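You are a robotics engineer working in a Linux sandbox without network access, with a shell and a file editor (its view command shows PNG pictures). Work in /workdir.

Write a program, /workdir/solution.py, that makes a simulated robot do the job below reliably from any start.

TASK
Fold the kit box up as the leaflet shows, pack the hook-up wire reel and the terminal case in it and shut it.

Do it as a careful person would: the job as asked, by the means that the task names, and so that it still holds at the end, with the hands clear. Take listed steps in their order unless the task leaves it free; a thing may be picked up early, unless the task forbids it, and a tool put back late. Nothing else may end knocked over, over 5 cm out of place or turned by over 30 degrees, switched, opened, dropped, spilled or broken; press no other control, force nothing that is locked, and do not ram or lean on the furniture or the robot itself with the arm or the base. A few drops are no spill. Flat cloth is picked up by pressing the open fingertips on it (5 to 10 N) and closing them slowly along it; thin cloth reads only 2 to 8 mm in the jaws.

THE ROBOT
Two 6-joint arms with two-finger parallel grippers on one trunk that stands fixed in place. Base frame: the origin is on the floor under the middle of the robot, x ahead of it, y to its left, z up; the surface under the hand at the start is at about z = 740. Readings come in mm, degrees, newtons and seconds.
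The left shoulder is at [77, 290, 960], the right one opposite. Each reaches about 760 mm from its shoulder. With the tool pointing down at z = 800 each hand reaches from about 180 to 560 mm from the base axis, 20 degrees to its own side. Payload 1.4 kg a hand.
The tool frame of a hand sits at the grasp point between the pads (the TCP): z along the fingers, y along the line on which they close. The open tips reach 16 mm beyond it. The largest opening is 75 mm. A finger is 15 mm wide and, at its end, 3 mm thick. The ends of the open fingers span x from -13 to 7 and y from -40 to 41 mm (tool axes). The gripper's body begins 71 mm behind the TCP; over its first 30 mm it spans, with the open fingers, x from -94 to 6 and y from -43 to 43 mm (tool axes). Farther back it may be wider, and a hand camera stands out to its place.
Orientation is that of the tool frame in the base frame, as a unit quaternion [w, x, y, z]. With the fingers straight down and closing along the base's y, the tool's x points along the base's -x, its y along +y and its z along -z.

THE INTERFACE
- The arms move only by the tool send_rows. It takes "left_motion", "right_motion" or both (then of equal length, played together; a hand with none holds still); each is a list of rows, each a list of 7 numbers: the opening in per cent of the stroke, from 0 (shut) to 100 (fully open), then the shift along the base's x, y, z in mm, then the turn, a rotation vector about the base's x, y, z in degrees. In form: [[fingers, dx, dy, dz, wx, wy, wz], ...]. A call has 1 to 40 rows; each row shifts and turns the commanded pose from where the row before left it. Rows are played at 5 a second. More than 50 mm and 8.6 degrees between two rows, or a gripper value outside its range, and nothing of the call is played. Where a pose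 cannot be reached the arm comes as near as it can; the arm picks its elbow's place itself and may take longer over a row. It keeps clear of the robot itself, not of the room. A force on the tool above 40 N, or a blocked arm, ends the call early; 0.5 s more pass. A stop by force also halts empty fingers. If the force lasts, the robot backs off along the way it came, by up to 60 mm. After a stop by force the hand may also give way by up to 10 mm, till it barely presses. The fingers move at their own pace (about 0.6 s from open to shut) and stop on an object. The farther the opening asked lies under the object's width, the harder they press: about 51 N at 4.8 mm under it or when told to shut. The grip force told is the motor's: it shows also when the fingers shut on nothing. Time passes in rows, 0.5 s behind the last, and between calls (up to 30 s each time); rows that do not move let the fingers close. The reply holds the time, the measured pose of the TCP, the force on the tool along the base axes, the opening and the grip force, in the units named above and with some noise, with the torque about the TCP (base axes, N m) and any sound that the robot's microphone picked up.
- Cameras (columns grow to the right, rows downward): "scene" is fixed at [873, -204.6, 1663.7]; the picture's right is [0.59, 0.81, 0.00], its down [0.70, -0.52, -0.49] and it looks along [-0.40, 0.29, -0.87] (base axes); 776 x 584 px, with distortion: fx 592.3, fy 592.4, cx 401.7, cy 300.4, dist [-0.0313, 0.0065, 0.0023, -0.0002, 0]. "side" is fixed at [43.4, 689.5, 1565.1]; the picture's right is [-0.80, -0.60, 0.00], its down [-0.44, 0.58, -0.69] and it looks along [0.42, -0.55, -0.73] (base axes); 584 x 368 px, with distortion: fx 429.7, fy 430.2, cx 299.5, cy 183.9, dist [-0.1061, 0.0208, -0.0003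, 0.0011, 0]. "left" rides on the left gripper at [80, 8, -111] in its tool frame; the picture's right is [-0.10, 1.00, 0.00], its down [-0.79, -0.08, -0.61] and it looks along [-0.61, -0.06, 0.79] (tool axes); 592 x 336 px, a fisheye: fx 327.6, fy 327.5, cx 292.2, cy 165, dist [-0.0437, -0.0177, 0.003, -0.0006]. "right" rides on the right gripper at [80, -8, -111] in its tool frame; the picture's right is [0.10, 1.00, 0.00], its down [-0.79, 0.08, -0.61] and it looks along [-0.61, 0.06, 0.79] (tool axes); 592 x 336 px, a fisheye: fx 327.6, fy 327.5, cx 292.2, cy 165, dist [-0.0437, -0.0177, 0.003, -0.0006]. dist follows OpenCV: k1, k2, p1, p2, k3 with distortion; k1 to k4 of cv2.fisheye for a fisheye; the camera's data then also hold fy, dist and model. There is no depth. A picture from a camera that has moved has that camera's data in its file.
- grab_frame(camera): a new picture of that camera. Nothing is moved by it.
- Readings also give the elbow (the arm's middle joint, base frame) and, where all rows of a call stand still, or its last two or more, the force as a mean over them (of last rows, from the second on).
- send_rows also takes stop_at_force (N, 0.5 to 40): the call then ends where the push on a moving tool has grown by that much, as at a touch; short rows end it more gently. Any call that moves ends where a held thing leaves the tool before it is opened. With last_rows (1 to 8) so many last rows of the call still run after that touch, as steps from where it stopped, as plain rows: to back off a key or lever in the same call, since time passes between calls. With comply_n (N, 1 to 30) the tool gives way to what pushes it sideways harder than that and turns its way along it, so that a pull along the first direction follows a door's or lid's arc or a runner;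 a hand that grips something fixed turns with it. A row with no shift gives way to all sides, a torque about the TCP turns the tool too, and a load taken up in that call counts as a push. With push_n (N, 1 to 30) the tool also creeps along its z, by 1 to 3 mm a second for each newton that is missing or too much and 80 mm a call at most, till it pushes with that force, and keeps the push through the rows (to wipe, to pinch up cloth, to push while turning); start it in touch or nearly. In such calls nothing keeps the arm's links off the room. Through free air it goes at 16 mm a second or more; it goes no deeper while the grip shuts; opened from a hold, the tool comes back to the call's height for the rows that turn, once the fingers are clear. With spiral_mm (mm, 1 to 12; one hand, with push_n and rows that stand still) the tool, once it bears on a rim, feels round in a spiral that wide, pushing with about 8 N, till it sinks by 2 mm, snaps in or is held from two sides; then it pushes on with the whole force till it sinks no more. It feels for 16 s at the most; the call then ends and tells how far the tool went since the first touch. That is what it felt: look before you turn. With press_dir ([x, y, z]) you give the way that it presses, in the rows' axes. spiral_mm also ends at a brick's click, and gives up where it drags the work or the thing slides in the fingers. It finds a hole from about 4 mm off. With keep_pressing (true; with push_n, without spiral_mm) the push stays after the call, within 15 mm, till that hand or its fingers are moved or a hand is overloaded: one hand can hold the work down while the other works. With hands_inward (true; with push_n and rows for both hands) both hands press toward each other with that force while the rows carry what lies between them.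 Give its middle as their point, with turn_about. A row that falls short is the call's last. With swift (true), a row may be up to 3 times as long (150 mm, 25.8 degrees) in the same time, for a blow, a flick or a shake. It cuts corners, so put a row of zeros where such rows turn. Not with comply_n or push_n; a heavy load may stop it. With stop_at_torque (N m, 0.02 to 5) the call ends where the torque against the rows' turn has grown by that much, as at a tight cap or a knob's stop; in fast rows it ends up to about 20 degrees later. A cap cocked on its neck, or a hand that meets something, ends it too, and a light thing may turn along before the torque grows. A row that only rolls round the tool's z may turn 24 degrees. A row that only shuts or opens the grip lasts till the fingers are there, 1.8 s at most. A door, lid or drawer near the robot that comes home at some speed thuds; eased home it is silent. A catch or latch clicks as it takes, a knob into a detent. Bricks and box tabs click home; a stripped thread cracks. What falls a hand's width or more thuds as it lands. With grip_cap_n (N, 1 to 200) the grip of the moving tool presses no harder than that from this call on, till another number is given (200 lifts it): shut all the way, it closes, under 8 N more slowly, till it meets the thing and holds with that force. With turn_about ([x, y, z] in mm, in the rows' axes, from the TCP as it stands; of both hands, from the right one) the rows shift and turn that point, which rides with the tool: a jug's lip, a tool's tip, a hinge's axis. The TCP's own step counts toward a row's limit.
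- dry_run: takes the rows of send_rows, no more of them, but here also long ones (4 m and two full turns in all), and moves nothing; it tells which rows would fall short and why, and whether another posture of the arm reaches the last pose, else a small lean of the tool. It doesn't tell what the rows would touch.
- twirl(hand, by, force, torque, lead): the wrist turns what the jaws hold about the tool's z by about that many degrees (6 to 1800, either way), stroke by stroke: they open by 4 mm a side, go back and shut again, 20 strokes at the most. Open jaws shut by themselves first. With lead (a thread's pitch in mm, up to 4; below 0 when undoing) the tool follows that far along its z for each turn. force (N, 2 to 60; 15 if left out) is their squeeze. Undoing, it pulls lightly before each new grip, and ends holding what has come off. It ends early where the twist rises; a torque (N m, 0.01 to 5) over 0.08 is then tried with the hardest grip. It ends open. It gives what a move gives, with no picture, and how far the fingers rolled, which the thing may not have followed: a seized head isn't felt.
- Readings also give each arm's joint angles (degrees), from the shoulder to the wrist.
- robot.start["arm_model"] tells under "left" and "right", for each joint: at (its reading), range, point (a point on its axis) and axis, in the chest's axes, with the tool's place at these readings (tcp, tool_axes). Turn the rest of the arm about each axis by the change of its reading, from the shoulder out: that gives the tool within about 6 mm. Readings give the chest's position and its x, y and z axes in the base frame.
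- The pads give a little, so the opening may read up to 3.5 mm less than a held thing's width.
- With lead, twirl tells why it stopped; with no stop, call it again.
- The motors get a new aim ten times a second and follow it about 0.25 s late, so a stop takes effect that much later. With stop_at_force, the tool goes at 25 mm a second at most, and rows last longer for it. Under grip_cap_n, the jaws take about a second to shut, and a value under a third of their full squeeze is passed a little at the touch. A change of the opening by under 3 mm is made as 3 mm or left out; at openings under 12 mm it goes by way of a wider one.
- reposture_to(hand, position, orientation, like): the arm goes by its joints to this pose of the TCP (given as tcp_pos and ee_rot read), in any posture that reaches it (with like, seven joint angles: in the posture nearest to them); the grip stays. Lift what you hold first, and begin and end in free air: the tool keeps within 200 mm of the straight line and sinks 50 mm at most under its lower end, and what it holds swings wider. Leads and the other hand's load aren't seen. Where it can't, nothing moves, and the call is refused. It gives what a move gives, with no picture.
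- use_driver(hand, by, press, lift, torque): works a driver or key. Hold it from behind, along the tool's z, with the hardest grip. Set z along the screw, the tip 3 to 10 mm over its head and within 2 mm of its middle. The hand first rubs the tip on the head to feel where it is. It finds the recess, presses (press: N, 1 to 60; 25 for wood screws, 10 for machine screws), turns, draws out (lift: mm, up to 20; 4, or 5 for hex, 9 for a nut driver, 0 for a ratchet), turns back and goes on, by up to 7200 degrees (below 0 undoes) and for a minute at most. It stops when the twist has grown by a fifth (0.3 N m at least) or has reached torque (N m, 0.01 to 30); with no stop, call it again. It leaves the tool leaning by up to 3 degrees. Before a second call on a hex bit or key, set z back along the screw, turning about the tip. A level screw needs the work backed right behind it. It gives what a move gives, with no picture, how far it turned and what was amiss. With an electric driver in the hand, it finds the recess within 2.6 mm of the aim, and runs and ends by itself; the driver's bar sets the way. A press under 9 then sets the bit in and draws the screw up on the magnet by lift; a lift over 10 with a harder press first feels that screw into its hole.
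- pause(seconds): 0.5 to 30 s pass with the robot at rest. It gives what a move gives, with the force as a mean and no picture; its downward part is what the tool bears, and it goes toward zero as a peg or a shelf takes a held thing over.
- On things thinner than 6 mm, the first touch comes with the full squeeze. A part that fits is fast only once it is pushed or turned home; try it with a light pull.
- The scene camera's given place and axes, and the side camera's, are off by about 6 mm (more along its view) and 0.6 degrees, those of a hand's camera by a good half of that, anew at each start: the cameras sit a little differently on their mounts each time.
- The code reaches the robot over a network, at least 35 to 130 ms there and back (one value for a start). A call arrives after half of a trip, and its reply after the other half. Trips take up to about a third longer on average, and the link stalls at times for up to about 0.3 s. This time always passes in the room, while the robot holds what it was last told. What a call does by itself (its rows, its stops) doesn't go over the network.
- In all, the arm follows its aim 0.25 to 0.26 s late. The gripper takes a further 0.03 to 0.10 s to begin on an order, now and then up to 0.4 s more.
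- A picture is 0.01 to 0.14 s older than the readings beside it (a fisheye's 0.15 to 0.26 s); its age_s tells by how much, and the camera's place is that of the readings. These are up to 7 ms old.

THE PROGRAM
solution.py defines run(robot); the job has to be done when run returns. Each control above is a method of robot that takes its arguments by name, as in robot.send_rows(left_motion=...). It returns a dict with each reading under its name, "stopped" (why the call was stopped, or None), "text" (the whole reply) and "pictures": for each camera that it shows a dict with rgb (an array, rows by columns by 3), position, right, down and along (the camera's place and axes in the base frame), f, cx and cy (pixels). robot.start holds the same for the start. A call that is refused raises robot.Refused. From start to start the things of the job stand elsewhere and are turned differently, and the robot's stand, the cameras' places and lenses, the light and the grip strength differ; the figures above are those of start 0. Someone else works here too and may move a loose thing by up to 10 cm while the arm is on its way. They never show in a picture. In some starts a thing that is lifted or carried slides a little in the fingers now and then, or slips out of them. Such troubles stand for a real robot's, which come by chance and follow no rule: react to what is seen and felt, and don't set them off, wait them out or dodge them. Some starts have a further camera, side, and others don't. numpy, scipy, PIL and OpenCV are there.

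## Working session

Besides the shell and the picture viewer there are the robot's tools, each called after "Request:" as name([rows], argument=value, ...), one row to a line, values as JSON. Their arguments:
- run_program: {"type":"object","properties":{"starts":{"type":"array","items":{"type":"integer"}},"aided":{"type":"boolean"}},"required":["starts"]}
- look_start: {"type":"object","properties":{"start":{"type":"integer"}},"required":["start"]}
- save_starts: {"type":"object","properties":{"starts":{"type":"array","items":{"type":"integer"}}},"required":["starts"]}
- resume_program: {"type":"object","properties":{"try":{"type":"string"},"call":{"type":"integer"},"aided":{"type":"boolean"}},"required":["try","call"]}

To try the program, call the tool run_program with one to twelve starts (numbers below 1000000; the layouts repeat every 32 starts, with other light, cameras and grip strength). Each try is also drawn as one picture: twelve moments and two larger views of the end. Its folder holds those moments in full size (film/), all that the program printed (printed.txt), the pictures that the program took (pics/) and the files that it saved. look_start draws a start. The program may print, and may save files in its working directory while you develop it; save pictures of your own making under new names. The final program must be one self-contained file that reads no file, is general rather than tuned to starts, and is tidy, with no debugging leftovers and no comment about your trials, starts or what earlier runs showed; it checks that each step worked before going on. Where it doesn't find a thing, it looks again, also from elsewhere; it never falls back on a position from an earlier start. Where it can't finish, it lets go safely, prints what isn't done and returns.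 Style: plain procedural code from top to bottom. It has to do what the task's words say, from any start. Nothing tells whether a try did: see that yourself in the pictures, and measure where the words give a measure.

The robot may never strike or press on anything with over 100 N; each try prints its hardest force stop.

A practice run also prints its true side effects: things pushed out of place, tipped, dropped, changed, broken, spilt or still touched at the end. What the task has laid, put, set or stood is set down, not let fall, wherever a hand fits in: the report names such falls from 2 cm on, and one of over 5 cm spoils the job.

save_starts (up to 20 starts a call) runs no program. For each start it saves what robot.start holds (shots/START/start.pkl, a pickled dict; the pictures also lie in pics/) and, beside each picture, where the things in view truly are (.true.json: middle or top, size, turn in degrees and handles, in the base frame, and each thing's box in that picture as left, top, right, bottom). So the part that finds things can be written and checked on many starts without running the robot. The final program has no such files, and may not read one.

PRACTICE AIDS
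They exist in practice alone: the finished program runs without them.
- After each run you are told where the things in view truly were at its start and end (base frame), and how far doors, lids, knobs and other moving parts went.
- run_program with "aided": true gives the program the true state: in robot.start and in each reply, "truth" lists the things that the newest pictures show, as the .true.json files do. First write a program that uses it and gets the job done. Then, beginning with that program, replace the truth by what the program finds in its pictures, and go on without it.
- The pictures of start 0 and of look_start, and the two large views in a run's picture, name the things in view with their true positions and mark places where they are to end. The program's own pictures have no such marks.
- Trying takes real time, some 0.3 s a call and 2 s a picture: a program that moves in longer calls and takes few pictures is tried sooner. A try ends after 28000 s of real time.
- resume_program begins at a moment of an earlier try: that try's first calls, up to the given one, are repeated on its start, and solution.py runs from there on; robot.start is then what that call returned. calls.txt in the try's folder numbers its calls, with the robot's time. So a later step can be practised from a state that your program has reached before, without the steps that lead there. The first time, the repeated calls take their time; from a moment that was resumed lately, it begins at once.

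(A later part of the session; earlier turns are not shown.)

Request:
run_program(starts=[57,41,51,53,58,62,63,32,37,45,50,43], aided=true)

```text
start 57: the program ran to its end; ended at 821 s after 459 calls; force stops 0; side effects: none; picture: runs/073_start57/film.png
truly, at the start (base frame, mm): kit box middle [444.0, 25.0, 741.0], turned -115.0 degrees; hook-up wire reel middle [361.0, -179.0, 749.0], turned -83.0 degrees; kit box inside top [445.0, 24.0, 743.0], turned -115.0 degrees; terminal case middle [386.0, 272.0, 749.0], turned -109.0 degrees; kit box left front ear middle [404.0, 160.0, 741.0], turned to -0.0 degrees (shut 90.0, open 0.0); kit box inner wall middle [312.0, 86.0, 741.0], turned to 0.0 degrees (shut 90.0, open 0.0); kit box wall top middle [336.0, 75.0, 741.0], turned to -0.0 degrees (shut 90.0, open 0.0); kit box front wall middle [361.0, 63.0, 741.0], turned to -0.0 degrees (shut 90.0, open 0.0); kit box left side middle [488.0, 121.0, 741.0], turned to -0.0 degrees (shut 90.0, open 0.0); kit box right front ear middle [315.0, -32.0, 741.0], turned to -0.0 degrees (shut 90.0, open 0.0); kit box left back ear middle [570.0, 83.0, 741.0], turned to 0.0 degrees (shut 90.0, open 0.0); orange workshop t-shirt middle [609.0, -439.0, 776.0], its own corners (two of the hem, then the upper outer ends) [[613.0, -358.0, 742.0], [632.0, -434.0, 741.0], [511.0, -455.0, 741.0], [682.0, -378.0, 743.0]], the middle of its top edge [557.0, -529.0, 742.0], 17% lying open; kit box right side middle [399.0, -71.0, 741.0], turned to -0.0 degrees (shut 90.0, open 0.0); kit box back wall middle [526.0, -13.0, 741.0], turned to -0.0 degrees (shut 90.0, open 0.0); kit box right back ear middle [481.0, -108.0, 741.0], turned to 0.0 degrees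 (shut 90.0, open 0.0); kit box left lid wing middle [646.0, 36.0, 741.0], turned to 0.0 degrees (shut 90.0, open 0.0)
truly, at the end (base frame, mm): kit box middle [409.0, -9.0, 741.0], turned -93.0 degrees; hook-up wire reel middle [409.0, -44.0, 752.0], turned -74.0 degrees; kit box inside top [411.0, -9.0, 743.0], turned -93.0 degrees; terminal case middle [409.0, 24.0, 752.0], turned 87.0 degrees; kit box right side middle [404.0, -90.0, 766.0], turned to 89.7 degrees (shut 90.0, open 0.0); kit box right lid wing middle [410.0, -84.0, 769.0], turned to 97.4 degrees (shut 90.0, open 0.0); kit box right front ear middle [343.0, -57.0, 766.0], turned to 89.6 degrees (shut 90.0, open 0.0); kit box left front ear middle [348.0, 47.0, 766.0], turned to 89.6 degrees (shut 90.0, open 0.0); kit box left side middle [413.0, 73.0, 766.0], turned to 89.7 degrees (shut 90.0, open 0.0); kit box left lid wing middle [418.0, 67.0, 769.0], turned to 93.3 degrees (shut 90.0, open 0.0); kit box wall top middle [345.0, -5.0, 790.0], turned to 88.2 degrees (shut 90.0, open 0.0); kit box front wall middle [342.0, -5.0, 766.0], turned to 89.4 degrees (shut 90.0, open 0.0); kit box inner wall middle [349.0, -5.0, 766.0], turned to 90.9 degrees (shut 90.0, open 0.0); kit box lid flap middle [354.0, -6.0, 765.0], turned to 84.9 degrees (shut 90.0, open 0.0); kit box lid middle [416.0, -9.0, 787.0], turned to 94.7 degrees (shut 90.0, open 0.0); kit box left back ear middle [475.0, 42.0, 766.0], turned to 89.4 degrees (shut 90.0, open 0.0)
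truly, parts that move: kit box left front ear turns from 90 (shut) to 0 (open) degrees: -0 at the start, -17.4 to 151.5 on the way, 89.6 at the end; kit box inner wall turns from 90 (shut) to 0 (open) degrees: 0 at the start, 0 to 106.7 on the way, 90.9 at the end; kit box wall top turns from 90 (shut) to 0 (open) degrees: -0 at the start, -0 to 97.3 on the way, 88.2 at the end; kit box front wall turns from 90 (shut) to 0 (open) degrees: -0 at the start, -0 to 91.7 on the way, 89.4 at the end; kit box left side turns from 90 (shut) to 0 (open) degrees: -0 at the start, -0 to 142.4 on the way, 89.7 at the end; kit box right front ear turns from 90 (shut) to 0 (open) degrees: -0 at the start, -14.1 to 151.1 on the way, 89.6 at the end; kit box left back ear turns from 90 (shut) to 0 (open) degrees: 0 at the start, -17.4 to 147.9 on the way, 89.4 at the end; kit box right side turns from 90 (shut) to 0 (open) degrees: -0 at the start, -0 to 141.3 on the way, 89.7 at the end

start 41: the program ran to its end; ended at 822 s after 453 calls; force stops 0; side effects: none; picture: runs/073_start41/film.png
truly, at the start (base frame, mm): kit box middle [466.0, 84.0, 741.0], turned -109.0 degrees; hook-up wire reel middle [392.0, -109.0, 749.0], turned -95.0 degrees; kit box inside top [468.0, 83.0, 743.0], turned -109.0 degrees; terminal case middle [397.0, 383.0, 749.0], turned -88.0 degrees; kit box left front ear middle [414.0, 214.0, 741.0], turned to -0.0 degrees (shut 90.0, open 0.0); kit box inner wall middle [329.0, 132.0, 741.0], turned to 0.0 degrees (shut 90.0, open 0.0); kit box wall top middle [355.0, 123.0, 741.0], turned to -0.0 degrees (shut 90.0, open 0.0); kit box front wall middle [380.0, 114.0, 741.0], turned to -0.0 degrees (shut 90.0, open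 0.0); kit box left side middle [501.0, 183.0, 741.0], turned to -0.0 degrees (shut 90.0, open 0.0); kit box right front ear middle [344.0, 15.0, 741.0], turned to -0.0 degrees (shut 90.0, open 0.0); kit box right side middle [431.0, -16.0, 741.0], turned to -0.0 degrees (shut 90.0, open 0.0); kit box left back ear middle [586.0, 153.0, 741.0], turned to 0.0 degrees (shut 90.0, open 0.0); orange workshop t-shirt middle [659.0, -388.0, 776.0], its own corners (two of the hem, then the upper outer ends) [[664.0, -308.0, 742.0], [682.0, -384.0, 741.0], [561.0, -405.0, 741.0], [732.0, -328.0, 743.0]], the middle of its top edge [607.0, -479.0, 742.0], 17% lying open; kit box back wall middle [552.0, 53.0, 741.0], turned to -0.0 degrees (shut 90.0, open 0.0); kit box right back ear middle [516.0, -46.0, 741.0], turned to 0.0 degrees (shut 90.0, open 0.0)
truly, at the end (base frame, mm): kit box middle [400.0, -3.0, 741.0], turned -92.0 degrees; hook-up wire reel middle [401.0, -39.0, 752.0], turned -93.0 degrees; kit box inside top [401.0, -3.0, 743.0], turned -92.0 degrees; terminal case middle [403.0, 20.0, 752.0], turned -93.0 degrees; kit box right side middle [396.0, -85.0, 766.0], turned to 89.7 degrees (shut 90.0, open 0.0); kit box right lid wing middle [401.0, -79.0, 769.0], turned to 95.4 degrees (shut 90.0, open 0.0); kit box right front ear middle [334.0, -53.0, 766.0], turned to 89.6 degrees (shut 90.0, open 0.0); kit box left side middle [403.0, 78.0, 766.0], turned to 89.7 degrees (shut 90.0, open 0.0); kit box left front ear middle [338.0, 52.0, 766.0], turned to 89.6 degrees (shut 90.0, open 0.0); kit box left lid wing middle [408.0, 73.0, 769.0], turned to 92.4 degrees (shut 90.0, open 0.0); kit box wall top middle [336.0, -1.0, 790.0], turned to 88.8 degrees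 (shut 90.0, open 0.0); kit box right back ear middle [461.0, -60.0, 766.0], turned to 89.4 degrees (shut 90.0, open 0.0); kit box front wall middle [333.0, 0.0, 766.0], turned to 89.4 degrees (shut 90.0, open 0.0); kit box inner wall middle [340.0, -1.0, 766.0], turned to 90.3 degrees (shut 90.0, open 0.0); kit box lid flap middle [345.0, -1.0, 765.0], turned to 85.0 degrees (shut 90.0, open 0.0); kit box lid middle [407.0, -4.0, 787.0], turned to 94.7 degrees (shut 90.0, open 0.0)
truly, parts that move: kit box left front ear turns from 90 (shut) to 0 (open) degrees: -0 at the start, -14.8 to 150 on the way, 89.6 at the end; kit box inner wall turns from 90 (shut) to 0 (open) degrees: 0 at the start, 0 to 108.1 on the way, 90.3 at the end; kit box wall top turns from 90 (shut) to 0 (open) degrees: -0 at the start, -0 to 97.3 on the way, 88.8 at the end; kit box front wall turns from 90 (shut) to 0 (open) degrees: -0 at the start, -0 to 91.5 on the way, 89.4 at the end; kit box left side turns from 90 (shut) to 0 (open) degrees: -0 at the start, -0 to 141.6 on the way, 89.7 at the end; kit box right front ear turns from 90 (shut) to 0 (open) degrees: -0 at the start, -18.3 to 150.7 on the way, 89.6 at the end; kit box right side turns from 90 (shut) to 0 (open) degrees: -0 at the start, -0 to 142.7 on the way, 89.7 at the end; kit box left back ear turns from 90 (shut) to 0 (open) degrees: 0 at the start, -14.8 to 151.5 on the way, 89.4 at the end

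start 51: the program ran to its end; ended at 772 s after 429 calls; force stops 0; side effects: none; picture: runs/073_start51/film.png
truly, at the start (base frame, mm): kit box middle [436.0, -34.0, 741.0], turned -81.0 degrees; hook-up wire reel middle [321.0, -275.0, 749.0], turned -62.0 degrees; kit box inside top [438.0, -34.0, 743.0], turned -81.0 degrees; terminal case middle [303.0, 196.0, 749.0], turned -104.0 degrees; kit box left front ear middle [328.0, 56.0, 741.0], turned to -0.0 degrees (shut 90.0, open 0.0); kit box right front ear middle [361.0, -153.0, 741.0], turned to -0.0 degrees (shut 90.0, open 0.0); kit box inner wall middle [292.0, -56.0, 741.0], turned to 0.0 degrees (shut 90.0, open 0.0); kit box wall top middle [319.0, -52.0, 741.0], turned to -0.0 degrees (shut 90.0, open 0.0); kit box front wall middle [346.0, -48.0, 741.0], turned to -0.0 degrees (shut 90.0, open 0.0); kit box right side middle [452.0, -139.0, 741.0], turned to -0.0 degrees (shut 90.0, open 0.0); kit box left side middle [420.0, 70.0, 741.0], turned to -0.0 degrees (shut 90.0, open 0.0); kit box right back ear middle [541.0, -125.0, 741.0], turned to 0.0 degrees (shut 90.0, open 0.0); kit box left back ear middle [509.0, 84.0, 741.0], turned to 0.0 degrees (shut 90.0, open 0.0); kit box back wall middle [526.0, -20.0, 741.0], turned to -0.0 degrees (shut 90.0, open 0.0); kit box right lid wing middle [627.0, -101.0, 741.0], turned to 0.0 degrees (shut 90.0, open 0.0); kit box lid middle [610.0, -7.0, 741.0], turned to -0.0 degrees (shut 90.0, open 0.0)
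truly, at the end (base frame, mm): kit box middle [405.0, -23.0, 741.0], turned -97.0 degrees; kit box inside top [407.0, -23.0, 743.0], turned -97.0 degrees; terminal case middle [410.0, 14.0, 752.0], turned -96.0 degrees; kit box right side middle [396.0, -104.0, 766.0], turned to 89.7 degrees (shut 90.0, open 0.0); kit box right lid wing middle [401.0, -98.0, 770.0], turned to 96.5 degrees (shut 90.0, open 0.0); kit box right front ear middle [336.0, -67.0, 766.0], turned to 89.6 degrees (shut 90.0, open 0.0); kit box leaflet middle [571.0, 342.0, 873.0], turned -82.0 degrees; kit box left front ear middle [349.0, 37.0, 766.0], turned to 89.6 degrees (shut 90.0, open 0.0); kit box left side middle [415.0, 58.0, 766.0], turned to 89.7 degrees (shut 90.0, open 0.0); kit box left lid wing middle [419.0, 52.0, 770.0], turned to 92.7 degrees (shut 90.0, open 0.0); kit box wall top middle [342.0, -15.0, 790.0], turned to 87.3 degrees (shut 90.0, open 0.0); kit box right back ear middle [462.0, -84.0, 766.0], turned to 89.4 degrees (shut 90.0, open 0.0); kit box front wall middle [339.0, -15.0, 766.0], turned to 89.4 degrees (shut 90.0, open 0.0); kit box inner wall middle [346.0, -16.0, 766.0], turned to 91.9 degrees (shut 90.0, open 0.0); kit box lid flap middle [351.0, -16.0, 767.0], turned to 85.6 degrees (shut 90.0, open 0.0); kit box lid middle [412.0, -23.0, 788.0], turned to 94.0 degrees (shut 90.0, open 0.0)
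truly, parts that move: kit box left front ear turns from 90 (shut) to 0 (open) degrees: -0 at the start, -16.6 to 151.4 on the way, 89.6 at the end; kit box right front ear turns from 90 (shut) to 0 (open) degrees: -0 at the start, -14.2 to 152.1 on the way, 89.6 at the end; kit box inner wall turns from 90 (shut) to 0 (open) degrees: 0 at the start, 0 to 110.8 on the way, 91.9 at the end; kit box wall top turns from 90 (shut) to 0 (open) degrees: -0 at the start, -0 to 87.6 on the way, 87.3 at the end; kit box front wall turns from 90 (shut) to 0 (open) degrees: -0 at the start, -0 to 91.7 on the way, 89.4 at the end; kit box right side turns from 90 (shut) to 0 (open) degrees: -0 at the start, -0 to 141.4 on the way, 89.7 at the end; kit box left side turns from 90 (shut) to 0 (open) degrees: -0 at the start, -0 to 142.1 on the way, 89.7 at the end; kit box right back ear turns from 90 (shut) to 0 (open) degrees: 0 at the start, -14.2 to 149.5 on the way, 89.4 at the end

start 53: the program ran to its end; ended at 810 s after 430 calls; force stops 0; side effects: none; picture: runs/073_start53/film.png
truly, at the start (base frame, mm): kit box middle [377.0, -117.0, 741.0], turned -56.0 degrees; hook-up wire reel middle [311.0, -328.0, 749.0], turned -87.0 degrees; kit box inside top [379.0, -116.0, 743.0], turned -56.0 degrees; terminal case middle [310.0, 181.0, 749.0], turned -100.0 degrees; kit box right front ear middle [359.0, -256.0, 741.0], turned to -0.0 degrees (shut 90.0, open 0.0); kit box wall top middle [279.0, -183.0, 741.0], turned to -0.0 degrees (shut 90.0, open 0.0); kit box inner wall middle [256.0, -198.0, 741.0], turned to 0.0 degrees (shut 90.0, open 0.0); kit box front wall middle [302.0, -167.0, 741.0], turned to -0.0 degrees (shut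 90.0, open 0.0); kit box right side middle [436.0, -205.0, 741.0], turned to -0.0 degrees (shut 90.0, open 0.0); kit box left side middle [318.0, -29.0, 741.0], turned to -0.0 degrees (shut 90.0, open 0.0); kit box left front ear middle [242.0, -81.0, 741.0], turned to -0.0 degrees (shut 90.0, open 0.0); kit box left back ear middle [394.0, 21.0, 741.0], turned to 0.0 degrees (shut 90.0, open 0.0); kit box right back ear middle [511.0, -155.0, 741.0], turned to 0.0 degrees (shut 90.0, open 0.0); kit box back wall middle [453.0, -67.0, 741.0], turned to -0.0 degrees (shut 90.0, open 0.0); kit box left lid wing middle [473.0, 61.0, 741.0], turned to 0.0 degrees (shut 90.0, open 0.0); kit box lid middle [524.0, -19.0, 741.0], turned to -0.0 degrees (shut 90.0, open 0.0)
truly, at the end (base frame, mm): kit box middle [400.0, -21.0, 741.0], turned -94.0 degrees; hook-up wire reel middle [400.0, -57.0, 752.0], turned -46.0 degrees; kit box inside top [401.0, -21.0, 743.0], turned -94.0 degrees; terminal case middle [405.0, 10.0, 752.0], turned -94.0 degrees; kit box right side middle [394.0, -102.0, 766.0], turned to 89.6 degrees (shut 90.0, open 0.0); kit box right lid wing middle [399.0, -96.0, 770.0], turned to 96.7 degrees (shut 90.0, open 0.0); kit box right front ear middle [333.0, -69.0, 766.0], turned to 89.6 degrees (shut 90.0, open 0.0); kit box left front ear middle [340.0, 36.0, 766.0], turned to 89.6 degrees (shut 90.0, open 0.0); kit box left side middle [405.0, 61.0, 766.0], turned to 89.9 degrees (shut 90.0, open 0.0); kit box left lid wing middle [410.0, 54.0, 770.0], turned to 94.9 degrees (shut 90.0, open 0.0); kit box wall top middle [336.0, -16.0, 790.0], turned to 88.0 degrees (shut 90.0, open 0.0); kit box right back ear middle [459.0, -80.0, 766.0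], turned to 89.4 degrees (shut 90.0, open 0.0); kit box front wall middle [333.0, -16.0, 766.0], turned to 89.4 degrees (shut 90.0, open 0.0); kit box lid flap middle [345.0, -17.0, 768.0], turned to 86.0 degrees (shut 90.0, open 0.0); kit box inner wall middle [340.0, -17.0, 766.0], turned to 91.2 degrees (shut 90.0, open 0.0); kit box lid middle [407.0, -21.0, 788.0], turned to 93.6 degrees (shut 90.0, open 0.0)
truly, parts that move: kit box right front ear turns from 90 (shut) to 0 (open) degrees: -0 at the start, -13.6 to 149.9 on the way, 89.6 at the end; kit box wall top turns from 90 (shut) to 0 (open) degrees: -0 at the start, -0 to 98.1 on the way, 88 at the end; kit box inner wall turns from 90 (shut) to 0 (open) degrees: 0 at the start, 0 to 108.4 on the way, 91.2 at the end; kit box front wall turns from 90 (shut) to 0 (open) degrees: -0 at the start, -0 to 91.3 on the way, 89.4 at the end; kit box right side turns from 90 (shut) to 0 (open) degrees: -0 at the start, -0 to 141 on the way, 89.6 at the end; kit box left side turns from 90 (shut) to 0 (open) degrees: -0 at the start, -0 to 143.2 on the way, 89.9 at the end; kit box left front ear turns from 90 (shut) to 0 (open) degrees: -0 at the start, -19.6 to 151.6 on the way, 89.6 at the end; kit box left back ear turns from 90 (shut) to 0 (open) degrees: 0 at the start, -19.5 to 150.6 on the way, 89.4 at the end

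start 58: the program ran to its end; ended at 822 s after 448 calls; force stops 0; side effects: none; picture: runs/073_start58/film.png
truly, at the start (base frame, mm): kit box middle [412.0, 110.0, 741.0], turned -89.0 degrees; hook-up wire reel middle [328.0, -179.0, 749.0], turned -95.0 degrees; kit box inside top [414.0, 110.0, 743.0], turned -89.0 degrees; terminal case middle [302.0, 286.0, 749.0], turned -80.0 degrees; kit box right front ear middle [321.0, 3.0, 741.0], turned to -0.0 degrees (shut 90.0, open 0.0); kit box inner wall middle [267.0, 108.0, 741.0], turned to 0.0 degrees (shut 90.0, open 0.0); kit box wall top middle [294.0, 109.0, 741.0], turned to -0.0 degrees (shut 90.0, open 0.0); kit box right side middle [414.0, 4.0, 741.0], turned to -0.0 degrees (shut 90.0, open 0.0); kit box front wall middle [322.0, 109.0, 741.0], turned to -0.0 degrees (shut 90.0, open 0.0); kit box left front ear middle [319.0, 214.0, 741.0], turned to -0.0 degrees (shut 90.0, open 0.0); kit box left side middle [411.0, 215.0, 741.0], turned to -0.0 degrees (shut 90.0, open 0.0); kit box right back ear middle [504.0, 5.0, 741.0], turned to 0.0 degrees (shut 90.0, open 0.0); kit box back wall middle [503.0, 111.0, 741.0], turned to -0.0 degrees (shut 90.0, open 0.0); kit box left back ear middle [502.0, 216.0, 741.0], turned to 0.0 degrees (shut 90.0, open 0.0); kit box right lid wing middle [593.0, 17.0, 741.0], turned to 0.0 degrees (shut 90.0, open 0.0); kit box lid middle [589.0, 112.0, 741.0], turned to -0.0 degrees (shut 90.0, open 0.0)
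truly, at the end (base frame, mm): kit box middle [398.0, -11.0, 741.0], turned -94.0 degrees; hook-up wire reel middle [398.0, -45.0, 752.0], turned -87.0 degrees; kit box inside top [400.0, -11.0, 743.0], turned -94.0 degrees; terminal case middle [401.0, 23.0, 752.0], turned -94.0 degrees; kit box right side middle [393.0, -92.0, 766.0], turned to 89.7 degrees (shut 90.0, open 0.0); kit box right lid wing middle [398.0, -86.0, 768.0], turned to 96.7 degrees (shut 90.0, open 0.0); kit box right front ear middle [331.0, -58.0, 766.0], turned to 89.6 degrees (shut 90.0, open 0.0); kit box left front ear middle [339.0, 46.0, 766.0], turned to 89.6 degrees (shut 90.0, open 0.0); kit box left side middle [404.0, 71.0, 766.0], turned to 89.9 degrees (shut 90.0, open 0.0); kit box left lid wing middle [409.0, 64.0, 768.0], turned to 94.1 degrees (shut 90.0, open 0.0); kit box wall top middle [335.0, -6.0, 790.0], turned to 88.2 degrees (shut 90.0, open 0.0); kit box right back ear middle [458.0, -70.0, 766.0], turned to 89.6 degrees (shut 90.0, open 0.0); kit box front wall middle [332.0, -6.0, 766.0], turned to 89.4 degrees (shut 90.0, open 0.0); kit box inner wall middle [339.0, -7.0, 766.0], turned to 90.9 degrees (shut 90.0, open 0.0); kit box lid flap middle [343.0, -7.0, 763.0], turned to 84.2 degrees (shut 90.0, open 0.0); kit box lid middle [405.0, -11.0, 786.0], turned to 95.4 degrees (shut 90.0, open 0.0)
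truly, parts that move: kit box right front ear turns from 90 (shut) to 0 (open) degrees: -0 at the start, -21.2 to 151.7 on the way, 89.6 at the end; kit box inner wall turns from 90 (shut) to 0 (open) degrees: 0 at the start, 0 to 107 on the way, 90.9 at the end; kit box wall top turns from 90 (shut) to 0 (open) degrees: -0 at the start, -0 to 97 on the way, 88.2 at the end; kit box right side turns from 90 (shut) to 0 (open) degrees: -0 at the start, -0 to 143.8 on the way, 89.7 at the end; kit box front wall turns from 90 (shut) to 0 (open) degrees: -0 at the start, -0 to 91 on the way, 89.4 at the end; kit box left front ear turns from 90 (shut) to 0 (open) degrees: -0 at the start, -18.9 to 147.3 on the way, 89.6 at the end; kit box left side turns from 90 (shut) to 0 (open) degrees: -0 at the start, -0 to 142.9 on the way, 89.9 at the end; kit box right back ear turns from 90 (shut) to 0 (open) degrees: 0 at the start, -21.1 to 149.1 on the way, 89.6 at the end

start 62: the program ran to its end; ended at 835 s after 485 calls; force stops 0; side effects: none; picture: runs/073_start62/film.png
truly, at the start (base frame, mm): kit box middle [344.0, 39.0, 741.0], turned -122.0 degrees; hook-up wire reel middle [293.0, -147.0, 749.0], turned -105.0 degrees; kit box inside top [345.0, 38.0, 743.0], turned -122.0 degrees; terminal case middle [292.0, 307.0, 749.0], turned -122.0 degrees; kit box left front ear middle [322.0, 177.0, 741.0], turned to -0.0 degrees (shut 90.0, open 0.0); kit box left side middle [400.0, 128.0, 741.0], turned to -0.0 degrees (shut 90.0, open 0.0); kit box right side middle [287.0, -50.0, 741.0], turned to -0.0 degrees (shut 90.0, open 0.0); kit box right front ear middle [209.0, -1.0, 741.0], turned to -0.0 degrees (shut 90.0,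 open 0.0); kit box front wall middle [267.0, 87.0, 741.0], turned to -0.0 degrees (shut 90.0, open 0.0); kit box wall top middle [244.0, 102.0, 741.0], turned to -0.0 degrees (shut 90.0, open 0.0); kit box inner wall middle [221.0, 116.0, 741.0], turned to 0.0 degrees (shut 90.0, open 0.0); kit box left back ear middle [476.0, 80.0, 741.0], turned to 0.0 degrees (shut 90.0, open 0.0); kit box right back ear middle [364.0, -98.0, 741.0], turned to 0.0 degrees (shut 90.0, open 0.0); kit box back wall middle [420.0, -10.0, 741.0], turned to -0.0 degrees (shut 90.0, open 0.0); kit box right lid wing middle [444.0, -137.0, 741.0], turned to 0.0 degrees (shut 90.0, open 0.0); kit box lid middle [493.0, -55.0, 741.0], turned to -0.0 degrees (shut 90.0, open 0.0)
truly, at the end (base frame, mm): kit box middle [393.0, -11.0, 741.0], turned -97.0 degrees; hook-up wire reel middle [388.0, -47.0, 752.0], turned -105.0 degrees; kit box inside top [395.0, -12.0, 743.0], turned -97.0 degrees; terminal case middle [397.0, 23.0, 752.0], turned 82.0 degrees; kit box right side middle [384.0, -92.0, 766.0], turned to 89.8 degrees (shut 90.0, open 0.0); kit box right lid wing middle [389.0, -86.0, 768.0], turned to 96.7 degrees (shut 90.0, open 0.0); kit box right front ear middle [324.0, -56.0, 766.0], turned to 89.6 degrees (shut 90.0, open 0.0); kit box left front ear middle [336.0, 48.0, 766.0], turned to 89.6 degrees (shut 90.0, open 0.0); kit box left side middle [403.0, 70.0, 766.0], turned to 89.8 degrees (shut 90.0, open 0.0); kit box left lid wing middle [407.0, 64.0, 768.0], turned to 93.3 degrees (shut 90.0, open 0.0); kit box right back ear middle [450.0, -73.0, 766.0], turned to 89.5 degrees (shut 90.0, open 0.0); kit box wall top middle [330.0, -4.0, 790.0], turned to 88.0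 degrees (shut 90.0, open 0.0); kit box front wall middle [327.0, -3.0, 766.0], turned to 89.4 degrees (shut 90.0, open 0.0); kit box inner wall middle [334.0, -4.0, 766.0], turned to 91.1 degrees (shut 90.0, open 0.0); kit box lid middle [400.0, -12.0, 786.0], turned to 95.5 degrees (shut 90.0, open 0.0); kit box lid flap middle [338.0, -5.0, 763.0], turned to 84.2 degrees (shut 90.0, open 0.0)
truly, parts that move: kit box left front ear turns from 90 (shut) to 0 (open) degrees: -0 at the start, -17 to 151.6 on the way, 89.6 at the end; kit box left side turns from 90 (shut) to 0 (open) degrees: -0 at the start, -0 to 142.2 on the way, 89.8 at the end; kit box right side turns from 90 (shut) to 0 (open) degrees: -0 at the start, -0 to 142.3 on the way, 89.8 at the end; kit box right front ear turns from 90 (shut) to 0 (open) degrees: -0 at the start, -17.2 to 149 on the way, 89.6 at the end; kit box front wall turns from 90 (shut) to 0 (open) degrees: -0 at the start, -0 to 91.4 on the way, 89.4 at the end; kit box wall top turns from 90 (shut) to 0 (open) degrees: -0 at the start, -0 to 97.5 on the way, 88 at the end; kit box inner wall turns from 90 (shut) to 0 (open) degrees: 0 at the start, 0 to 109.4 on the way, 91.1 at the end; kit box left back ear turns from 90 (shut) to 0 (open) degrees: 0 at the start, -16.9 to 150.6 on the way, 89.4 at the end

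start 63: the program ran to its end; ended at 777 s after 440 calls; force stops 0; side effects: none; picture: runs/073_start63/film.png
truly, at the start (base frame, mm): kit box middle [424.0, 14.0, 741.0], turned -103.0 degrees; hook-up wire reel middle [290.0, -246.0, 749.0], turned -111.0 degrees; kit box inside top [426.0, 14.0, 743.0], turned -103.0 degrees; terminal case middle [311.0, 224.0, 749.0], turned -86.0 degrees; kit box right front ear middle [310.0, -67.0, 741.0], turned to -0.0 degrees (shut 90.0, open 0.0); kit box left front ear middle [358.0, 138.0, 741.0], turned to -0.0 degrees (shut 90.0, open 0.0); kit box inner wall middle [283.0, 48.0, 741.0], turned to 0.0 degrees (shut 90.0, open 0.0); kit box wall top middle [309.0, 41.0, 741.0], turned to -0.0 degrees (shut 90.0, open 0.0); kit box front wall middle [335.0, 35.0, 741.0], turned to -0.0 degrees (shut 90.0, open 0.0); kit box right side middle [400.0, -88.0, 741.0], turned to -0.0 degrees (shut 90.0, open 0.0); kit box left side middle [448.0, 117.0, 741.0], turned to -0.0 degrees (shut 90.0, open 0.0); kit box right back ear middle [488.0, -109.0, 741.0], turned to 0.0 degrees (shut 90.0, open 0.0); kit box left back ear middle [536.0, 97.0, 741.0], turned to 0.0 degrees (shut 90.0, open 0.0); kit box back wall middle [512.0, -6.0, 741.0], turned to -0.0 degrees (shut 90.0, open 0.0); kit box right lid wing middle [577.0, -119.0, 741.0], turned to 0.0 degrees (shut 90.0, open 0.0); kit box left lid wing middle [620.0, 66.0, 741.0], turned to 0.0 degrees (shut 90.0, open 0.0)
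truly, at the end (base frame, mm): kit box middle [395.0, -19.0, 741.0], turned -95.0 degrees; hook-up wire reel middle [390.0, -53.0, 752.0], turned -92.0 degrees; kit box inside top [397.0, -19.0, 743.0], turned -95.0 degrees; terminal case middle [397.0, 11.0, 752.0], turned -94.0 degrees; kit box right side middle [388.0, -101.0, 766.0], turned to 89.7 degrees (shut 90.0, open 0.0); kit box right lid wing middle [393.0, -94.0, 769.0], turned to 97.3 degrees (shut 90.0, open 0.0); kit box right front ear middle [327.0, -66.0, 766.0], turned to 89.6 degrees (shut 90.0, open 0.0); kit box left front ear middle [336.0, 39.0, 766.0], turned to 89.6 degrees (shut 90.0, open 0.0); kit box left side middle [402.0, 62.0, 766.0], turned to 89.9 degrees (shut 90.0, open 0.0); kit box left lid wing middle [406.0, 55.0, 769.0], turned to 96.3 degrees (shut 90.0, open 0.0); kit box wall top middle [332.0, -14.0, 790.0], turned to 88.5 degrees (shut 90.0, open 0.0); kit box right back ear middle [453.0, -79.0, 766.0], turned to 89.4 degrees (shut 90.0, open 0.0); kit box front wall middle [328.0, -13.0, 766.0], turned to 89.4 degrees (shut 90.0, open 0.0); kit box inner wall middle [335.0, -14.0, 766.0], turned to 90.6 degrees (shut 90.0, open 0.0); kit box lid flap middle [340.0, -14.0, 765.0], turned to 84.9 degrees (shut 90.0, open 0.0); kit box lid middle [402.0, -20.0, 787.0], turned to 94.8 degrees (shut 90.0, open 0.0)
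truly, parts that move: kit box right front ear turns from 90 (shut) to 0 (open) degrees: -0 at the start, -19.1 to 150 on the way, 89.6 at the end; kit box left front ear turns from 90 (shut) to 0 (open) degrees: -0 at the start, -20.9 to 150.5 on the way, 89.6 at the end; kit box inner wall turns from 90 (shut) to 0 (open) degrees: 0 at the start, 0 to 106.5 on the way, 90.6 at the end; kit box wall top turns from 90 (shut) to 0 (open) degrees: -0 at the start, -0 to 97.8 on the way, 88.5 at the end; kit box front wall turns from 90 (shut) to 0 (open) degrees: -0 at the start, -0 to 91.1 on the way, 89.4 at the end; kit box right side turns from 90 (shut) to 0 (open) degrees: -0 at the start, -0 to 143 on the way, 89.7 at the end; kit box left side turns from 90 (shut) to 0 (open) degrees: -0 at the start, -0 to 143.7 on the way, 89.9 at the end; kit box right back ear turns from 90 (shut) to 0 (open) degrees: 0 at the start, -19.1 to 150.5 on the way, 89.4 at the end

start 32: the program ran to its end; ended at 609 s after 335 calls; force stops 0; side effects: none; picture: runs/073_start32/film.png
truly, at the start (base frame, mm): kit box middle [400.0, -46.0, 741.0], turned -103.0 degrees; hook-up wire reel middle [387.0, -248.0, 749.0], turned -128.0 degrees; kit box inside top [401.0, -46.0, 743.0], turned -103.0 degrees; terminal case middle [378.0, 189.0, 749.0], turned -97.0 degrees; kit box right side middle [377.0, -149.0, 741.0], turned to -0.0 degrees (shut 90.0, open 0.0); kit box right front ear middle [287.0, -129.0, 741.0], turned to -0.0 degrees (shut 90.0, open 0.0); kit box right back ear middle [465.0, -169.0, 741.0], turned to 0.0 degrees (shut 90.0, open 0.0); kit box front wall middle [311.0, -26.0, 741.0], turned to -0.0 degrees (shut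 90.0, open 0.0); kit box wall top middle [284.0, -20.0, 741.0], turned to -0.0 degrees (shut 90.0, open 0.0); kit box back wall middle [488.0, -66.0, 741.0], turned to -0.0 degrees (shut 90.0, open 0.0); kit box inner wall middle [258.0, -14.0, 741.0], turned to 0.0 degrees (shut 90.0, open 0.0); kit box right lid wing middle [554.0, -178.0, 741.0], turned to 0.0 degrees (shut 90.0, open 0.0); yellow patch lead middle [320.0, 658.0, 742.0]; kit box lid middle [572.0, -84.0, 741.0], turned to -0.0 degrees (shut 90.0, open 0.0); kit box left side middle [423.0, 57.0, 741.0], turned to -0.0 degrees (shut 90.0, open 0.0); kit box left front ear middle [333.0, 77.0, 741.0], turned to -0.0 degrees (shut 90.0, open 0.0)
truly, at the end (base frame, mm): kit box middle [465.0, -17.0, 742.0], turned -95.0 degrees; hook-up wire reel middle [292.0, -278.0, 749.0], turned -133.0 degrees; kit box inside top [467.0, -17.0, 743.0], turned -95.0 degrees; terminal case middle [293.0, 230.0, 749.0], turned -69.0 degrees; kit box right front ear middle [397.0, -63.0, 766.0], turned to 89.6 degrees (shut 90.0, open 0.0); kit box right side middle [457.0, -98.0, 766.0], turned to 89.2 degrees (shut 90.0, open 0.0); kit box left front ear middle [407.0, 42.0, 766.0], turned to 89.6 degrees (shut 90.0, open 0.0); kit box left side middle [473.0, 65.0, 766.0], turned to 89.2 degrees (shut 90.0, open 0.0); kit box wall top middle [402.0, -11.0, 790.0], turned to 88.4 degrees (shut 90.0, open 0.0); kit box front wall middle [398.0, -10.0, 766.0], turned to 89.4 degrees (shut 90.0, open 0.0); kit box inner wall middle [406.0, -11.0, 766.0], turned to 90.7 degrees (shut 90.0, open 0.0); kit box right back ear middle [524.0, -77.0, 766.0], turned to 87.1 degrees (shut 90.0, open 0.0); kit box left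 back ear middle [535.0, 32.0, 766.0], turned to 86.2 degrees (shut 90.0, open 0.0); yellow patch lead middle [320.0, 658.0, 742.0]; yellow plug middle [427.0, 634.0, 746.0], turned -90.0 degrees; kit box back wall middle [555.0, -25.0, 742.0], turned to -0.0 degrees (shut 90.0, open 0.0)
truly, parts that move: kit box right side turns from 90 (shut) to 0 (open) degrees: -0 at the start, -0 to 143.1 on the way, 89.2 at the end; kit box right front ear turns from 90 (shut) to 0 (open) degrees: -0 at the start, -19.4 to 150.3 on the way, 89.6 at the end; kit box right back ear turns from 90 (shut) to 0 (open) degrees: 0 at the start, -19.3 to 149.4 on the way, 87.1 at the end; kit box front wall turns from 90 (shut) to 0 (open) degrees: -0 at the start, -0 to 91.3 on the way, 89.4 at the end; kit box wall top turns from 90 (shut) to 0 (open) degrees: -0 at the start, -0 to 96.4 on the way, 88.4 at the end; kit box back wall turns from 90 (shut) to 0 (open) degrees: -0 at the start, -0.8 to 0.2 on the way, -0 at the end; kit box inner wall turns from 90 (shut) to 0 (open) degrees: 0 at the start, 0 to 106.6 on the way, 90.7 at the end; kit box right lid wing turns from 90 (shut) to 0 (open) degrees: 0 at the start, 0 to 0.1 on the way, 0.1 at the end

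start 37: the program ran to its end; ended at 797 s after 439 calls; force stops 0; side effects: none; picture: runs/073_start37/film.png
truly, at the start (base frame, mm): kit box middle [433.0, 45.0, 741.0], turned -103.0 degrees; hook-up wire reel middle [353.0, -129.0, 749.0], turned -95.0 degrees; kit box inside top [434.0, 45.0, 743.0], turned -103.0 degrees; terminal case middle [318.0, 270.0, 749.0], turned -81.0 degrees; kit box left front ear middle [366.0, 169.0, 741.0], turned to -0.0 degrees (shut 90.0, open 0.0); kit box left side middle [456.0, 148.0, 741.0], turned to -0.0 degrees (shut 90.0, open 0.0); kit box wall top middle [317.0, 71.0, 741.0], turned to -0.0 degrees (shut 90.0, open 0.0); kit box front wall middle [344.0, 65.0, 741.0], turned to -0.0 degrees (shut 90.0, open 0.0); kit box inner wall middle [291.0, 78.0, 741.0], turned to 0.0 degrees (shut 90.0, open 0.0); orange workshop t-shirt middle [559.0, -439.0, 776.0], its own corners (two of the hem, then the upper outer ends) [[563.0, -358.0, 742.0], [582.0, -434.0, 741.0], [461.0, -455.0, 741.0], [632.0, -378.0, 743.0]], the middle of its top edge [507.0, -529.0, 742.0], 17% lying open; kit box left back ear middle [544.0, 128.0, 741.0], turned to 0.0 degrees (shut 90.0, open 0.0); kit box right front ear middle [319.0, -37.0, 741.0], turned to -0.0 degrees (shut 90.0, open 0.0); kit box back wall middle [521.0, 25.0, 741.0], turned to -0.0 degrees (shut 90.0, open 0.0); kit box right side middle [409.0, -58.0, 741.0], turned to -0.0 degrees (shut 90.0, open 0.0); kit box left lid wing middle [628.0, 97.0, 741.0], turned to 0.0 degrees (shut 90.0, open 0.0); kit box right back ear middle [497.0, -78.0, 741.0], turned to 0.0 degrees (shut 90.0, open 0.0)
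truly, at the end (base frame, mm): kit box middle [403.0, -15.0, 741.0], turned -93.0 degrees; hook-up wire reel middle [403.0, -50.0, 752.0], turned -94.0 degrees; kit box inside top [405.0, -15.0, 743.0], turned -93.0 degrees; terminal case middle [406.0, 18.0, 752.0], turned -93.0 degrees; kit box right side middle [399.0, -97.0, 766.0], turned to 89.7 degrees (shut 90.0, open 0.0); kit box right lid wing middle [404.0, -91.0, 769.0], turned to 94.9 degrees (shut 90.0, open 0.0); kit box right front ear middle [337.0, -64.0, 766.0], turned to 89.6 degrees (shut 90.0, open 0.0); kit box left side middle [408.0, 66.0, 766.0], turned to 90.3 degrees (shut 90.0, open 0.0); kit box left front ear middle [343.0, 40.0, 765.0], turned to 89.6 degrees (shut 90.0, open 0.0); kit box left lid wing middle [413.0, 59.0, 769.0], turned to 96.6 degrees (shut 90.0, open 0.0); kit box wall top middle [340.0, -12.0, 790.0], turned to 88.8 degrees (shut 90.0, open 0.0); kit box right back ear middle [464.0, -73.0, 766.0], turned to 89.4 degrees (shut 90.0, open 0.0); kit box front wall middle [337.0, -11.0, 766.0], turned to 89.4 degrees (shut 90.0, open 0.0); kit box inner wall middle [344.0, -12.0, 766.0], turned to 90.3 degrees (shut 90.0, open 0.0); kit box lid flap middle [348.0, -12.0, 764.0], turned to 84.7 degrees (shut 90.0, open 0.0); kit box lid middle [410.0, -16.0, 787.0], turned to 95.0 degrees (shut 90.0, open 0.0)
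truly, parts that move: kit box left front ear turns from 90 (shut) to 0 (open) degrees: -0 at the start, -17.8 to 149.5 on the way, 89.6 at the end; kit box left side turns from 90 (shut) to 0 (open) degrees: -0 at the start, -0 to 142.5 on the way, 90.3 at the end; kit box wall top turns from 90 (shut) to 0 (open) degrees: -0 at the start, -0 to 98 on the way, 88.8 at the end; kit box front wall turns from 90 (shut) to 0 (open) degrees: -0 at the start, -0 to 91.3 on the way, 89.4 at the end; kit box inner wall turns from 90 (shut) to 0 (open) degrees: 0 at the start, 0 to 108.3 on the way, 90.3 at the end; kit box left back ear turns from 90 (shut) to 0 (open) degrees: 0 at the start, -17.8 to 150.9 on the way, 89.4 at the end; kit box right front ear turns from 90 (shut) to 0 (open) degrees: -0 at the start, -17.5 to 147.3 on the way, 89.6 at the end; kit box back wall turns from 90 (shut) to 0 (open) degrees: -0 at the start, -0.8 to 90.5 on the way, 87.6 at the end

start 45: the program ran to its end; ended at 978 s after 546 calls; force stops 0; side effects: none; picture: runs/073_start45/film.png
truly, at the start (base frame, mm): kit box middle [452.0, -3.0, 741.0], turned -64.0 degrees; hook-up wire reel middle [389.0, -223.0, 749.0], turned -105.0 degrees; kit box inside top [454.0, -2.0, 743.0], turned -64.0 degrees; terminal case middle [405.0, 258.0, 749.0], turned -104.0 degrees; kit box left side middle [405.0, 92.0, 741.0], turned to -0.0 degrees (shut 90.0, open 0.0); kit box left front ear middle [323.0, 51.0, 741.0], turned to -0.0 degrees (shut 90.0, open 0.0); kit box left back ear middle [486.0, 132.0, 741.0], turned to 0.0 degrees (shut 90.0, open 0.0); kit box left lid wing middle [571.0, 162.0, 741.0], turned to 0.0 degrees (shut 90.0, open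 0.0); kit box front wall middle [371.0, -43.0, 741.0], turned to -0.0 degrees (shut 90.0, open 0.0); kit box back wall middle [534.0, 37.0, 741.0], turned to -0.0 degrees (shut 90.0, open 0.0); kit box wall top middle [346.0, -55.0, 741.0], turned to -0.0 degrees (shut 90.0, open 0.0); kit box inner wall middle [322.0, -67.0, 741.0], turned to 0.0 degrees (shut 90.0, open 0.0); kit box lid middle [610.0, 75.0, 741.0], turned to -0.0 degrees (shut 90.0, open 0.0); kit box right side middle [499.0, -97.0, 741.0], turned to -0.0 degrees (shut 90.0, open 0.0); kit box right front ear middle [416.0, -138.0, 741.0], turned to -0.0 degrees (shut 90.0, open 0.0); kit box right back ear middle [580.0, -57.0, 741.0], turned to 0.0 degrees (shut 90.0, open 0.0)
truly, at the end (base frame, mm): kit box middle [411.0, -17.0, 741.0], turned -96.0 degrees; hook-up wire reel middle [410.0, -53.0, 752.0], turned -89.0 degrees; kit box inside top [413.0, -17.0, 743.0], turned -96.0 degrees; terminal case middle [416.0, 16.0, 752.0], turned -97.0 degrees; kit box right side middle [403.0, -98.0, 766.0], turned to 89.7 degrees (shut 90.0, open 0.0); kit box right lid wing middle [408.0, -93.0, 769.0], turned to 95.4 degrees (shut 90.0, open 0.0); kit box right front ear middle [343.0, -63.0, 766.0], turned to 89.6 degrees (shut 90.0, open 0.0); kit box left front ear middle [354.0, 42.0, 766.0], turned to 89.6 degrees (shut 90.0, open 0.0); kit box left side middle [420.0, 64.0, 766.0], turned to 89.7 degrees (shut 90.0, open 0.0); kit box left lid wing middle [424.0, 57.0, 769.0], turned to 94.6 degrees (shut 90.0, open 0.0); kit box wall top middle [348.0, -10.0, 790.0], turned to 87.1 degrees (shut 90.0, open 0.0); kit box right back ear middle [469.0, -78.0, 766.0], turned to 89.4 degrees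 (shut 90.0, open 0.0); kit box front wall middle [345.0, -10.0, 766.0], turned to 89.4 degrees (shut 90.0, open 0.0); kit box inner wall middle [352.0, -11.0, 766.0], turned to 92.0 degrees (shut 90.0, open 0.0); kit box lid flap middle [357.0, -11.0, 765.0], turned to 84.9 degrees (shut 90.0, open 0.0); kit box lid middle [418.0, -18.0, 787.0], turned to 94.7 degrees (shut 90.0, open 0.0)
truly, parts that move: kit box left side turns from 90 (shut) to 0 (open) degrees: -0 at the start, -0 to 141 on the way, 89.7 at the end; kit box left front ear turns from 90 (shut) to 0 (open) degrees: -0 at the start, -13.4 to 151.4 on the way, 89.6 at the end; kit box left back ear turns from 90 (shut) to 0 (open) degrees: 0 at the start, -13.4 to 148.7 on the way, 89.4 at the end; kit box left lid wing turns from 90 (shut) to 0 (open) degrees: 0 at the start, -1.1 to 165.2 on the way, 94.6 at the end; kit box front wall turns from 90 (shut) to 0 (open) degrees: -0 at the start, -0 to 91.7 on the way, 89.4 at the end; kit box back wall turns from 90 (shut) to 0 (open) degrees: -0 at the start, -0.8 to 90.5 on the way, 87.6 at the end; kit box wall top turns from 90 (shut) to 0 (open) degrees: -0 at the start, -0 to 90.4 on the way, 87.1 at the end; kit box inner wall turns from 90 (shut) to 0 (open) degrees: 0 at the start, 0 to 110.5 on the way, 92 at the end

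start 50: the program ran to its end; ended at 825 s after 465 calls; force stops 0; side effects: none; picture: runs/073_start50/film.png
truly, at the start (base frame, mm): kit box middle [414.0, -38.0, 741.0], turned -103.0 degrees; hook-up wire reel middle [304.0, -292.0, 749.0], turned -126.0 degrees; kit box inside top [416.0, -38.0, 743.0], turned -103.0 degrees; terminal case middle [326.0, 179.0, 749.0], turned -86.0 degrees; kit box right side middle [391.0, -141.0, 741.0], turned to -0.0 degrees (shut 90.0, open 0.0); kit box right front ear middle [301.0, -121.0, 741.0], turned to -0.0 degrees (shut 90.0, open 0.0); kit box right back ear middle [479.0, -161.0, 741.0], turned to 0.0 degrees (shut 90.0, open 0.0); kit box front wall middle [325.0, -18.0, 741.0], turned to -0.0 degrees (shut 90.0, open 0.0); yellow patch lead middle [270.0, 608.0, 742.0]; yellow plug middle [377.0, 584.0, 746.0], turned -90.0 degrees; kit box wall top middle [299.0, -12.0, 741.0], turned to -0.0 degrees (shut 90.0, open 0.0); kit box inner wall middle [272.0, -6.0, 741.0], turned to 0.0 degrees (shut 90.0, open 0.0); kit box back wall middle [502.0, -58.0, 741.0], turned to -0.0 degrees (shut 90.0, open 0.0); yellow plug middle [377.0, 632.0, 746.0], turned -90.0 degrees; kit box right lid wing middle [568.0, -170.0, 741.0], turned to 0.0 degrees (shut 90.0, open 0.0); kit box left side middle [437.0, 65.0, 741.0], turned to -0.0 degrees (shut 90.0, open 0.0)
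truly, at the end (base frame, mm): kit box middle [390.0, -21.0, 741.0], turned -95.0 degrees; kit box inside top [391.0, -21.0, 743.0], turned -95.0 degrees; terminal case middle [395.0, 13.0, 752.0], turned -95.0 degrees; kit box right side middle [383.0, -102.0, 766.0], turned to 89.7 degrees (shut 90.0, open 0.0); kit box right lid wing middle [388.0, -96.0, 769.0], turned to 97.1 degrees (shut 90.0, open 0.0); kit box left front ear middle [331.0, 37.0, 766.0], turned to 89.6 degrees (shut 90.0, open 0.0); kit box left side middle [397.0, 60.0, 766.0], turned to 89.8 degrees (shut 90.0, open 0.0); kit box left lid wing middle [401.0, 53.0, 769.0], turned to 98.7 degrees (shut 90.0, open 0.0); kit box wall top middle [326.0, -15.0, 790.0], turned to 88.7 degrees (shut 90.0, open 0.0); kit box right back ear middle [448.0, -81.0, 766.0], turned to 89.4 degrees (shut 90.0, open 0.0); kit box front wall middle [323.0, -15.0, 766.0], turned to 89.4 degrees (shut 90.0, open 0.0); kit box inner wall middle [330.0, -16.0, 766.0], turned to 90.4 degrees (shut 90.0, open 0.0); kit box lid flap middle [335.0, -16.0, 764.0], turned to 84.7 degrees (shut 90.0, open 0.0); kit box lid middle [397.0, -21.0, 787.0], turned to 95.0 degrees (shut 90.0, open 0.0); kit box leaflet middle [606.0, 305.0, 873.0], turned -99.0 degrees; yellow plug middle [377.0, 584.0, 746.0], turned -90.0 degrees
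truly, parts that move: kit box right side turns from 90 (shut) to 0 (open) degrees: -0 at the start, -0 to 143 on the way, 89.7 at the end; kit box right front ear turns from 90 (shut) to 0 (open) degrees: -0 at the start, -19.1 to 152.9 on the way, 89.6 at the end; kit box right back ear turns from 90 (shut) to 0 (open) degrees: 0 at the start, -19 to 149.9 on the way, 89.4 at the end; kit box front wall turns from 90 (shut) to 0 (open) degrees: -0 at the start, -0 to 91.2 on the way, 89.4 at the end; kit box wall top turns from 90 (shut) to 0 (open) degrees: -0 at the start, -0 to 97.7 on the way, 88.7 at the end; kit box inner wall turns from 90 (shut) to 0 (open) degrees: 0 at the start, 0 to 109 on the way, 90.4 at the end; kit box back wall turns from 90 (shut) to 0 (open) degrees: -0 at the start, -0.8 to 90.5 on the way, 87.6 at the end; kit box right lid wing turns from 90 (shut) to 0 (open) degrees: 0 at the start, -3.6 to 162.6 on the way, 97.1 at the end

start 43: the program ran to its end; ended at 814 s after 462 calls; force stops 0; side effects: none; picture: runs/073_start43/film.png
truly, at the start (base frame, mm): kit box middle [335.0, -8.0, 741.0], turned -116.0 degrees; hook-up wire reel middle [314.0, -240.0, 749.0], turned -81.0 degrees; kit box inside top [337.0, -9.0, 743.0], turned -116.0 degrees; terminal case middle [296.0, 277.0, 749.0], turned -117.0 degrees; kit box right side middle [289.0, -103.0, 741.0], turned to -0.0 degrees (shut 90.0, open 0.0); kit box right front ear middle [206.0, -63.0, 741.0], turned to -0.0 degrees (shut 90.0, open 0.0); kit box left front ear middle [297.0, 127.0, 741.0], turned to -0.0 degrees (shut 90.0, open 0.0); kit box wall top middle [229.0, 43.0, 741.0], turned to -0.0 degrees (shut 90.0, open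 0.0); kit box inner wall middle [204.0, 55.0, 741.0], turned to 0.0 degrees (shut 90.0, open 0.0); kit box front wall middle [253.0, 31.0, 741.0], turned to -0.0 degrees (shut 90.0, open 0.0); kit box right back ear middle [371.0, -142.0, 741.0], turned to 0.0 degrees (shut 90.0, open 0.0); kit box left side middle [381.0, 87.0, 741.0], turned to -0.0 degrees (shut 90.0, open 0.0); kit box back wall middle [417.0, -47.0, 741.0], turned to -0.0 degrees (shut 90.0, open 0.0); kit box left back ear middle [462.0, 48.0, 741.0], turned to 0.0 degrees (shut 90.0, open 0.0); kit box right lid wing middle [456.0, -171.0, 741.0], turned to 0.0 degrees (shut 90.0, open 0.0); kit box lid middle [494.0, -84.0, 741.0], turned to -0.0 degrees (shut 90.0, open 0.0)
truly, at the end (base frame, mm): kit box middle [392.0, -9.0, 741.0], turned -95.0 degrees; hook-up wire reel middle [388.0, -44.0, 752.0], turned -62.0 degrees; kit box inside top [393.0, -9.0, 743.0], turned -95.0 degrees; kit box right side middle [385.0, -90.0, 766.0], turned to 89.7 degrees (shut 90.0, open 0.0); kit box right lid wing middle [391.0, -84.0, 768.0], turned to 95.9 degrees (shut 90.0, open 0.0); kit box right front ear middle [324.0, -56.0, 766.0], turned to 89.6 degrees (shut 90.0, open 0.0); kit box left side middle [399.0, 72.0, 766.0], turned to 89.8 degrees (shut 90.0, open 0.0); kit box left lid wing middle [403.0, 65.0, 768.0], turned to 96.4 degrees (shut 90.0, open 0.0); kit box wall top middle [328.0, -4.0, 790.0], turned to 88.9 degrees (shut 90.0, open 0.0); kit box right back ear middle [451.0, -69.0, 766.0], turned to 89.4 degrees (shut 90.0, open 0.0); kit box front wall middle [325.0, -3.0, 766.0], turned to 89.4 degrees (shut 90.0, open 0.0); kit box inner wall middle [332.0, -4.0, 766.0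], turned to 90.3 degrees (shut 90.0, open 0.0); kit box lid flap middle [337.0, -4.0, 764.0], turned to 84.3 degrees (shut 90.0, open 0.0); kit box lid middle [399.0, -9.0, 786.0], turned to 95.3 degrees (shut 90.0, open 0.0); kit box left back ear middle [460.0, 40.0, 766.0], turned to 89.4 degrees (shut 90.0, open 0.0); orange workshop t-shirt middle [559.0, -488.0, 776.0], its own corners (two of the hem, then the upper outer ends) [[564.0, -408.0, 742.0], [582.0, -484.0, 741.0], [461.0, -505.0, 741.0], [632.0, -428.0, 743.0]], the middle of its top edge [507.0, -579.0, 742.0], 17% lying open
truly, parts that move: kit box right side turns from 90 (shut) to 0 (open) degrees: -0 at the start, -0 to 143.1 on the way, 89.7 at the end; kit box right front ear turns from 90 (shut) to 0 (open) degrees: -0 at the start, -19.4 to 146.8 on the way, 89.6 at the end; kit box left front ear turns from 90 (shut) to 0 (open) degrees: -0 at the start, -17 to 147.2 on the way, 89.6 at the end; kit box wall top turns from 90 (shut) to 0 (open) degrees: -0 at the start, -0 to 97.6 on the way, 88.9 at the end; kit box inner wall turns from 90 (shut) to 0 (open) degrees: 0 at the start, 0 to 107.7 on the way, 90.3 at the end; kit box front wall turns from 90 (shut) to 0 (open) degrees: -0 at the start, -0 to 91.4 on the way, 89.4 at the end; kit box right back ear turns from 90 (shut) to 0 (open) degrees: 0 at the start, -19.4 to 148.7 on the way, 89.4 at the end; kit box left side turns from 90 (shut) to 0 (open) degrees: -0 at the start, -0 to 142.2 on the way, 89.8 at the end
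```

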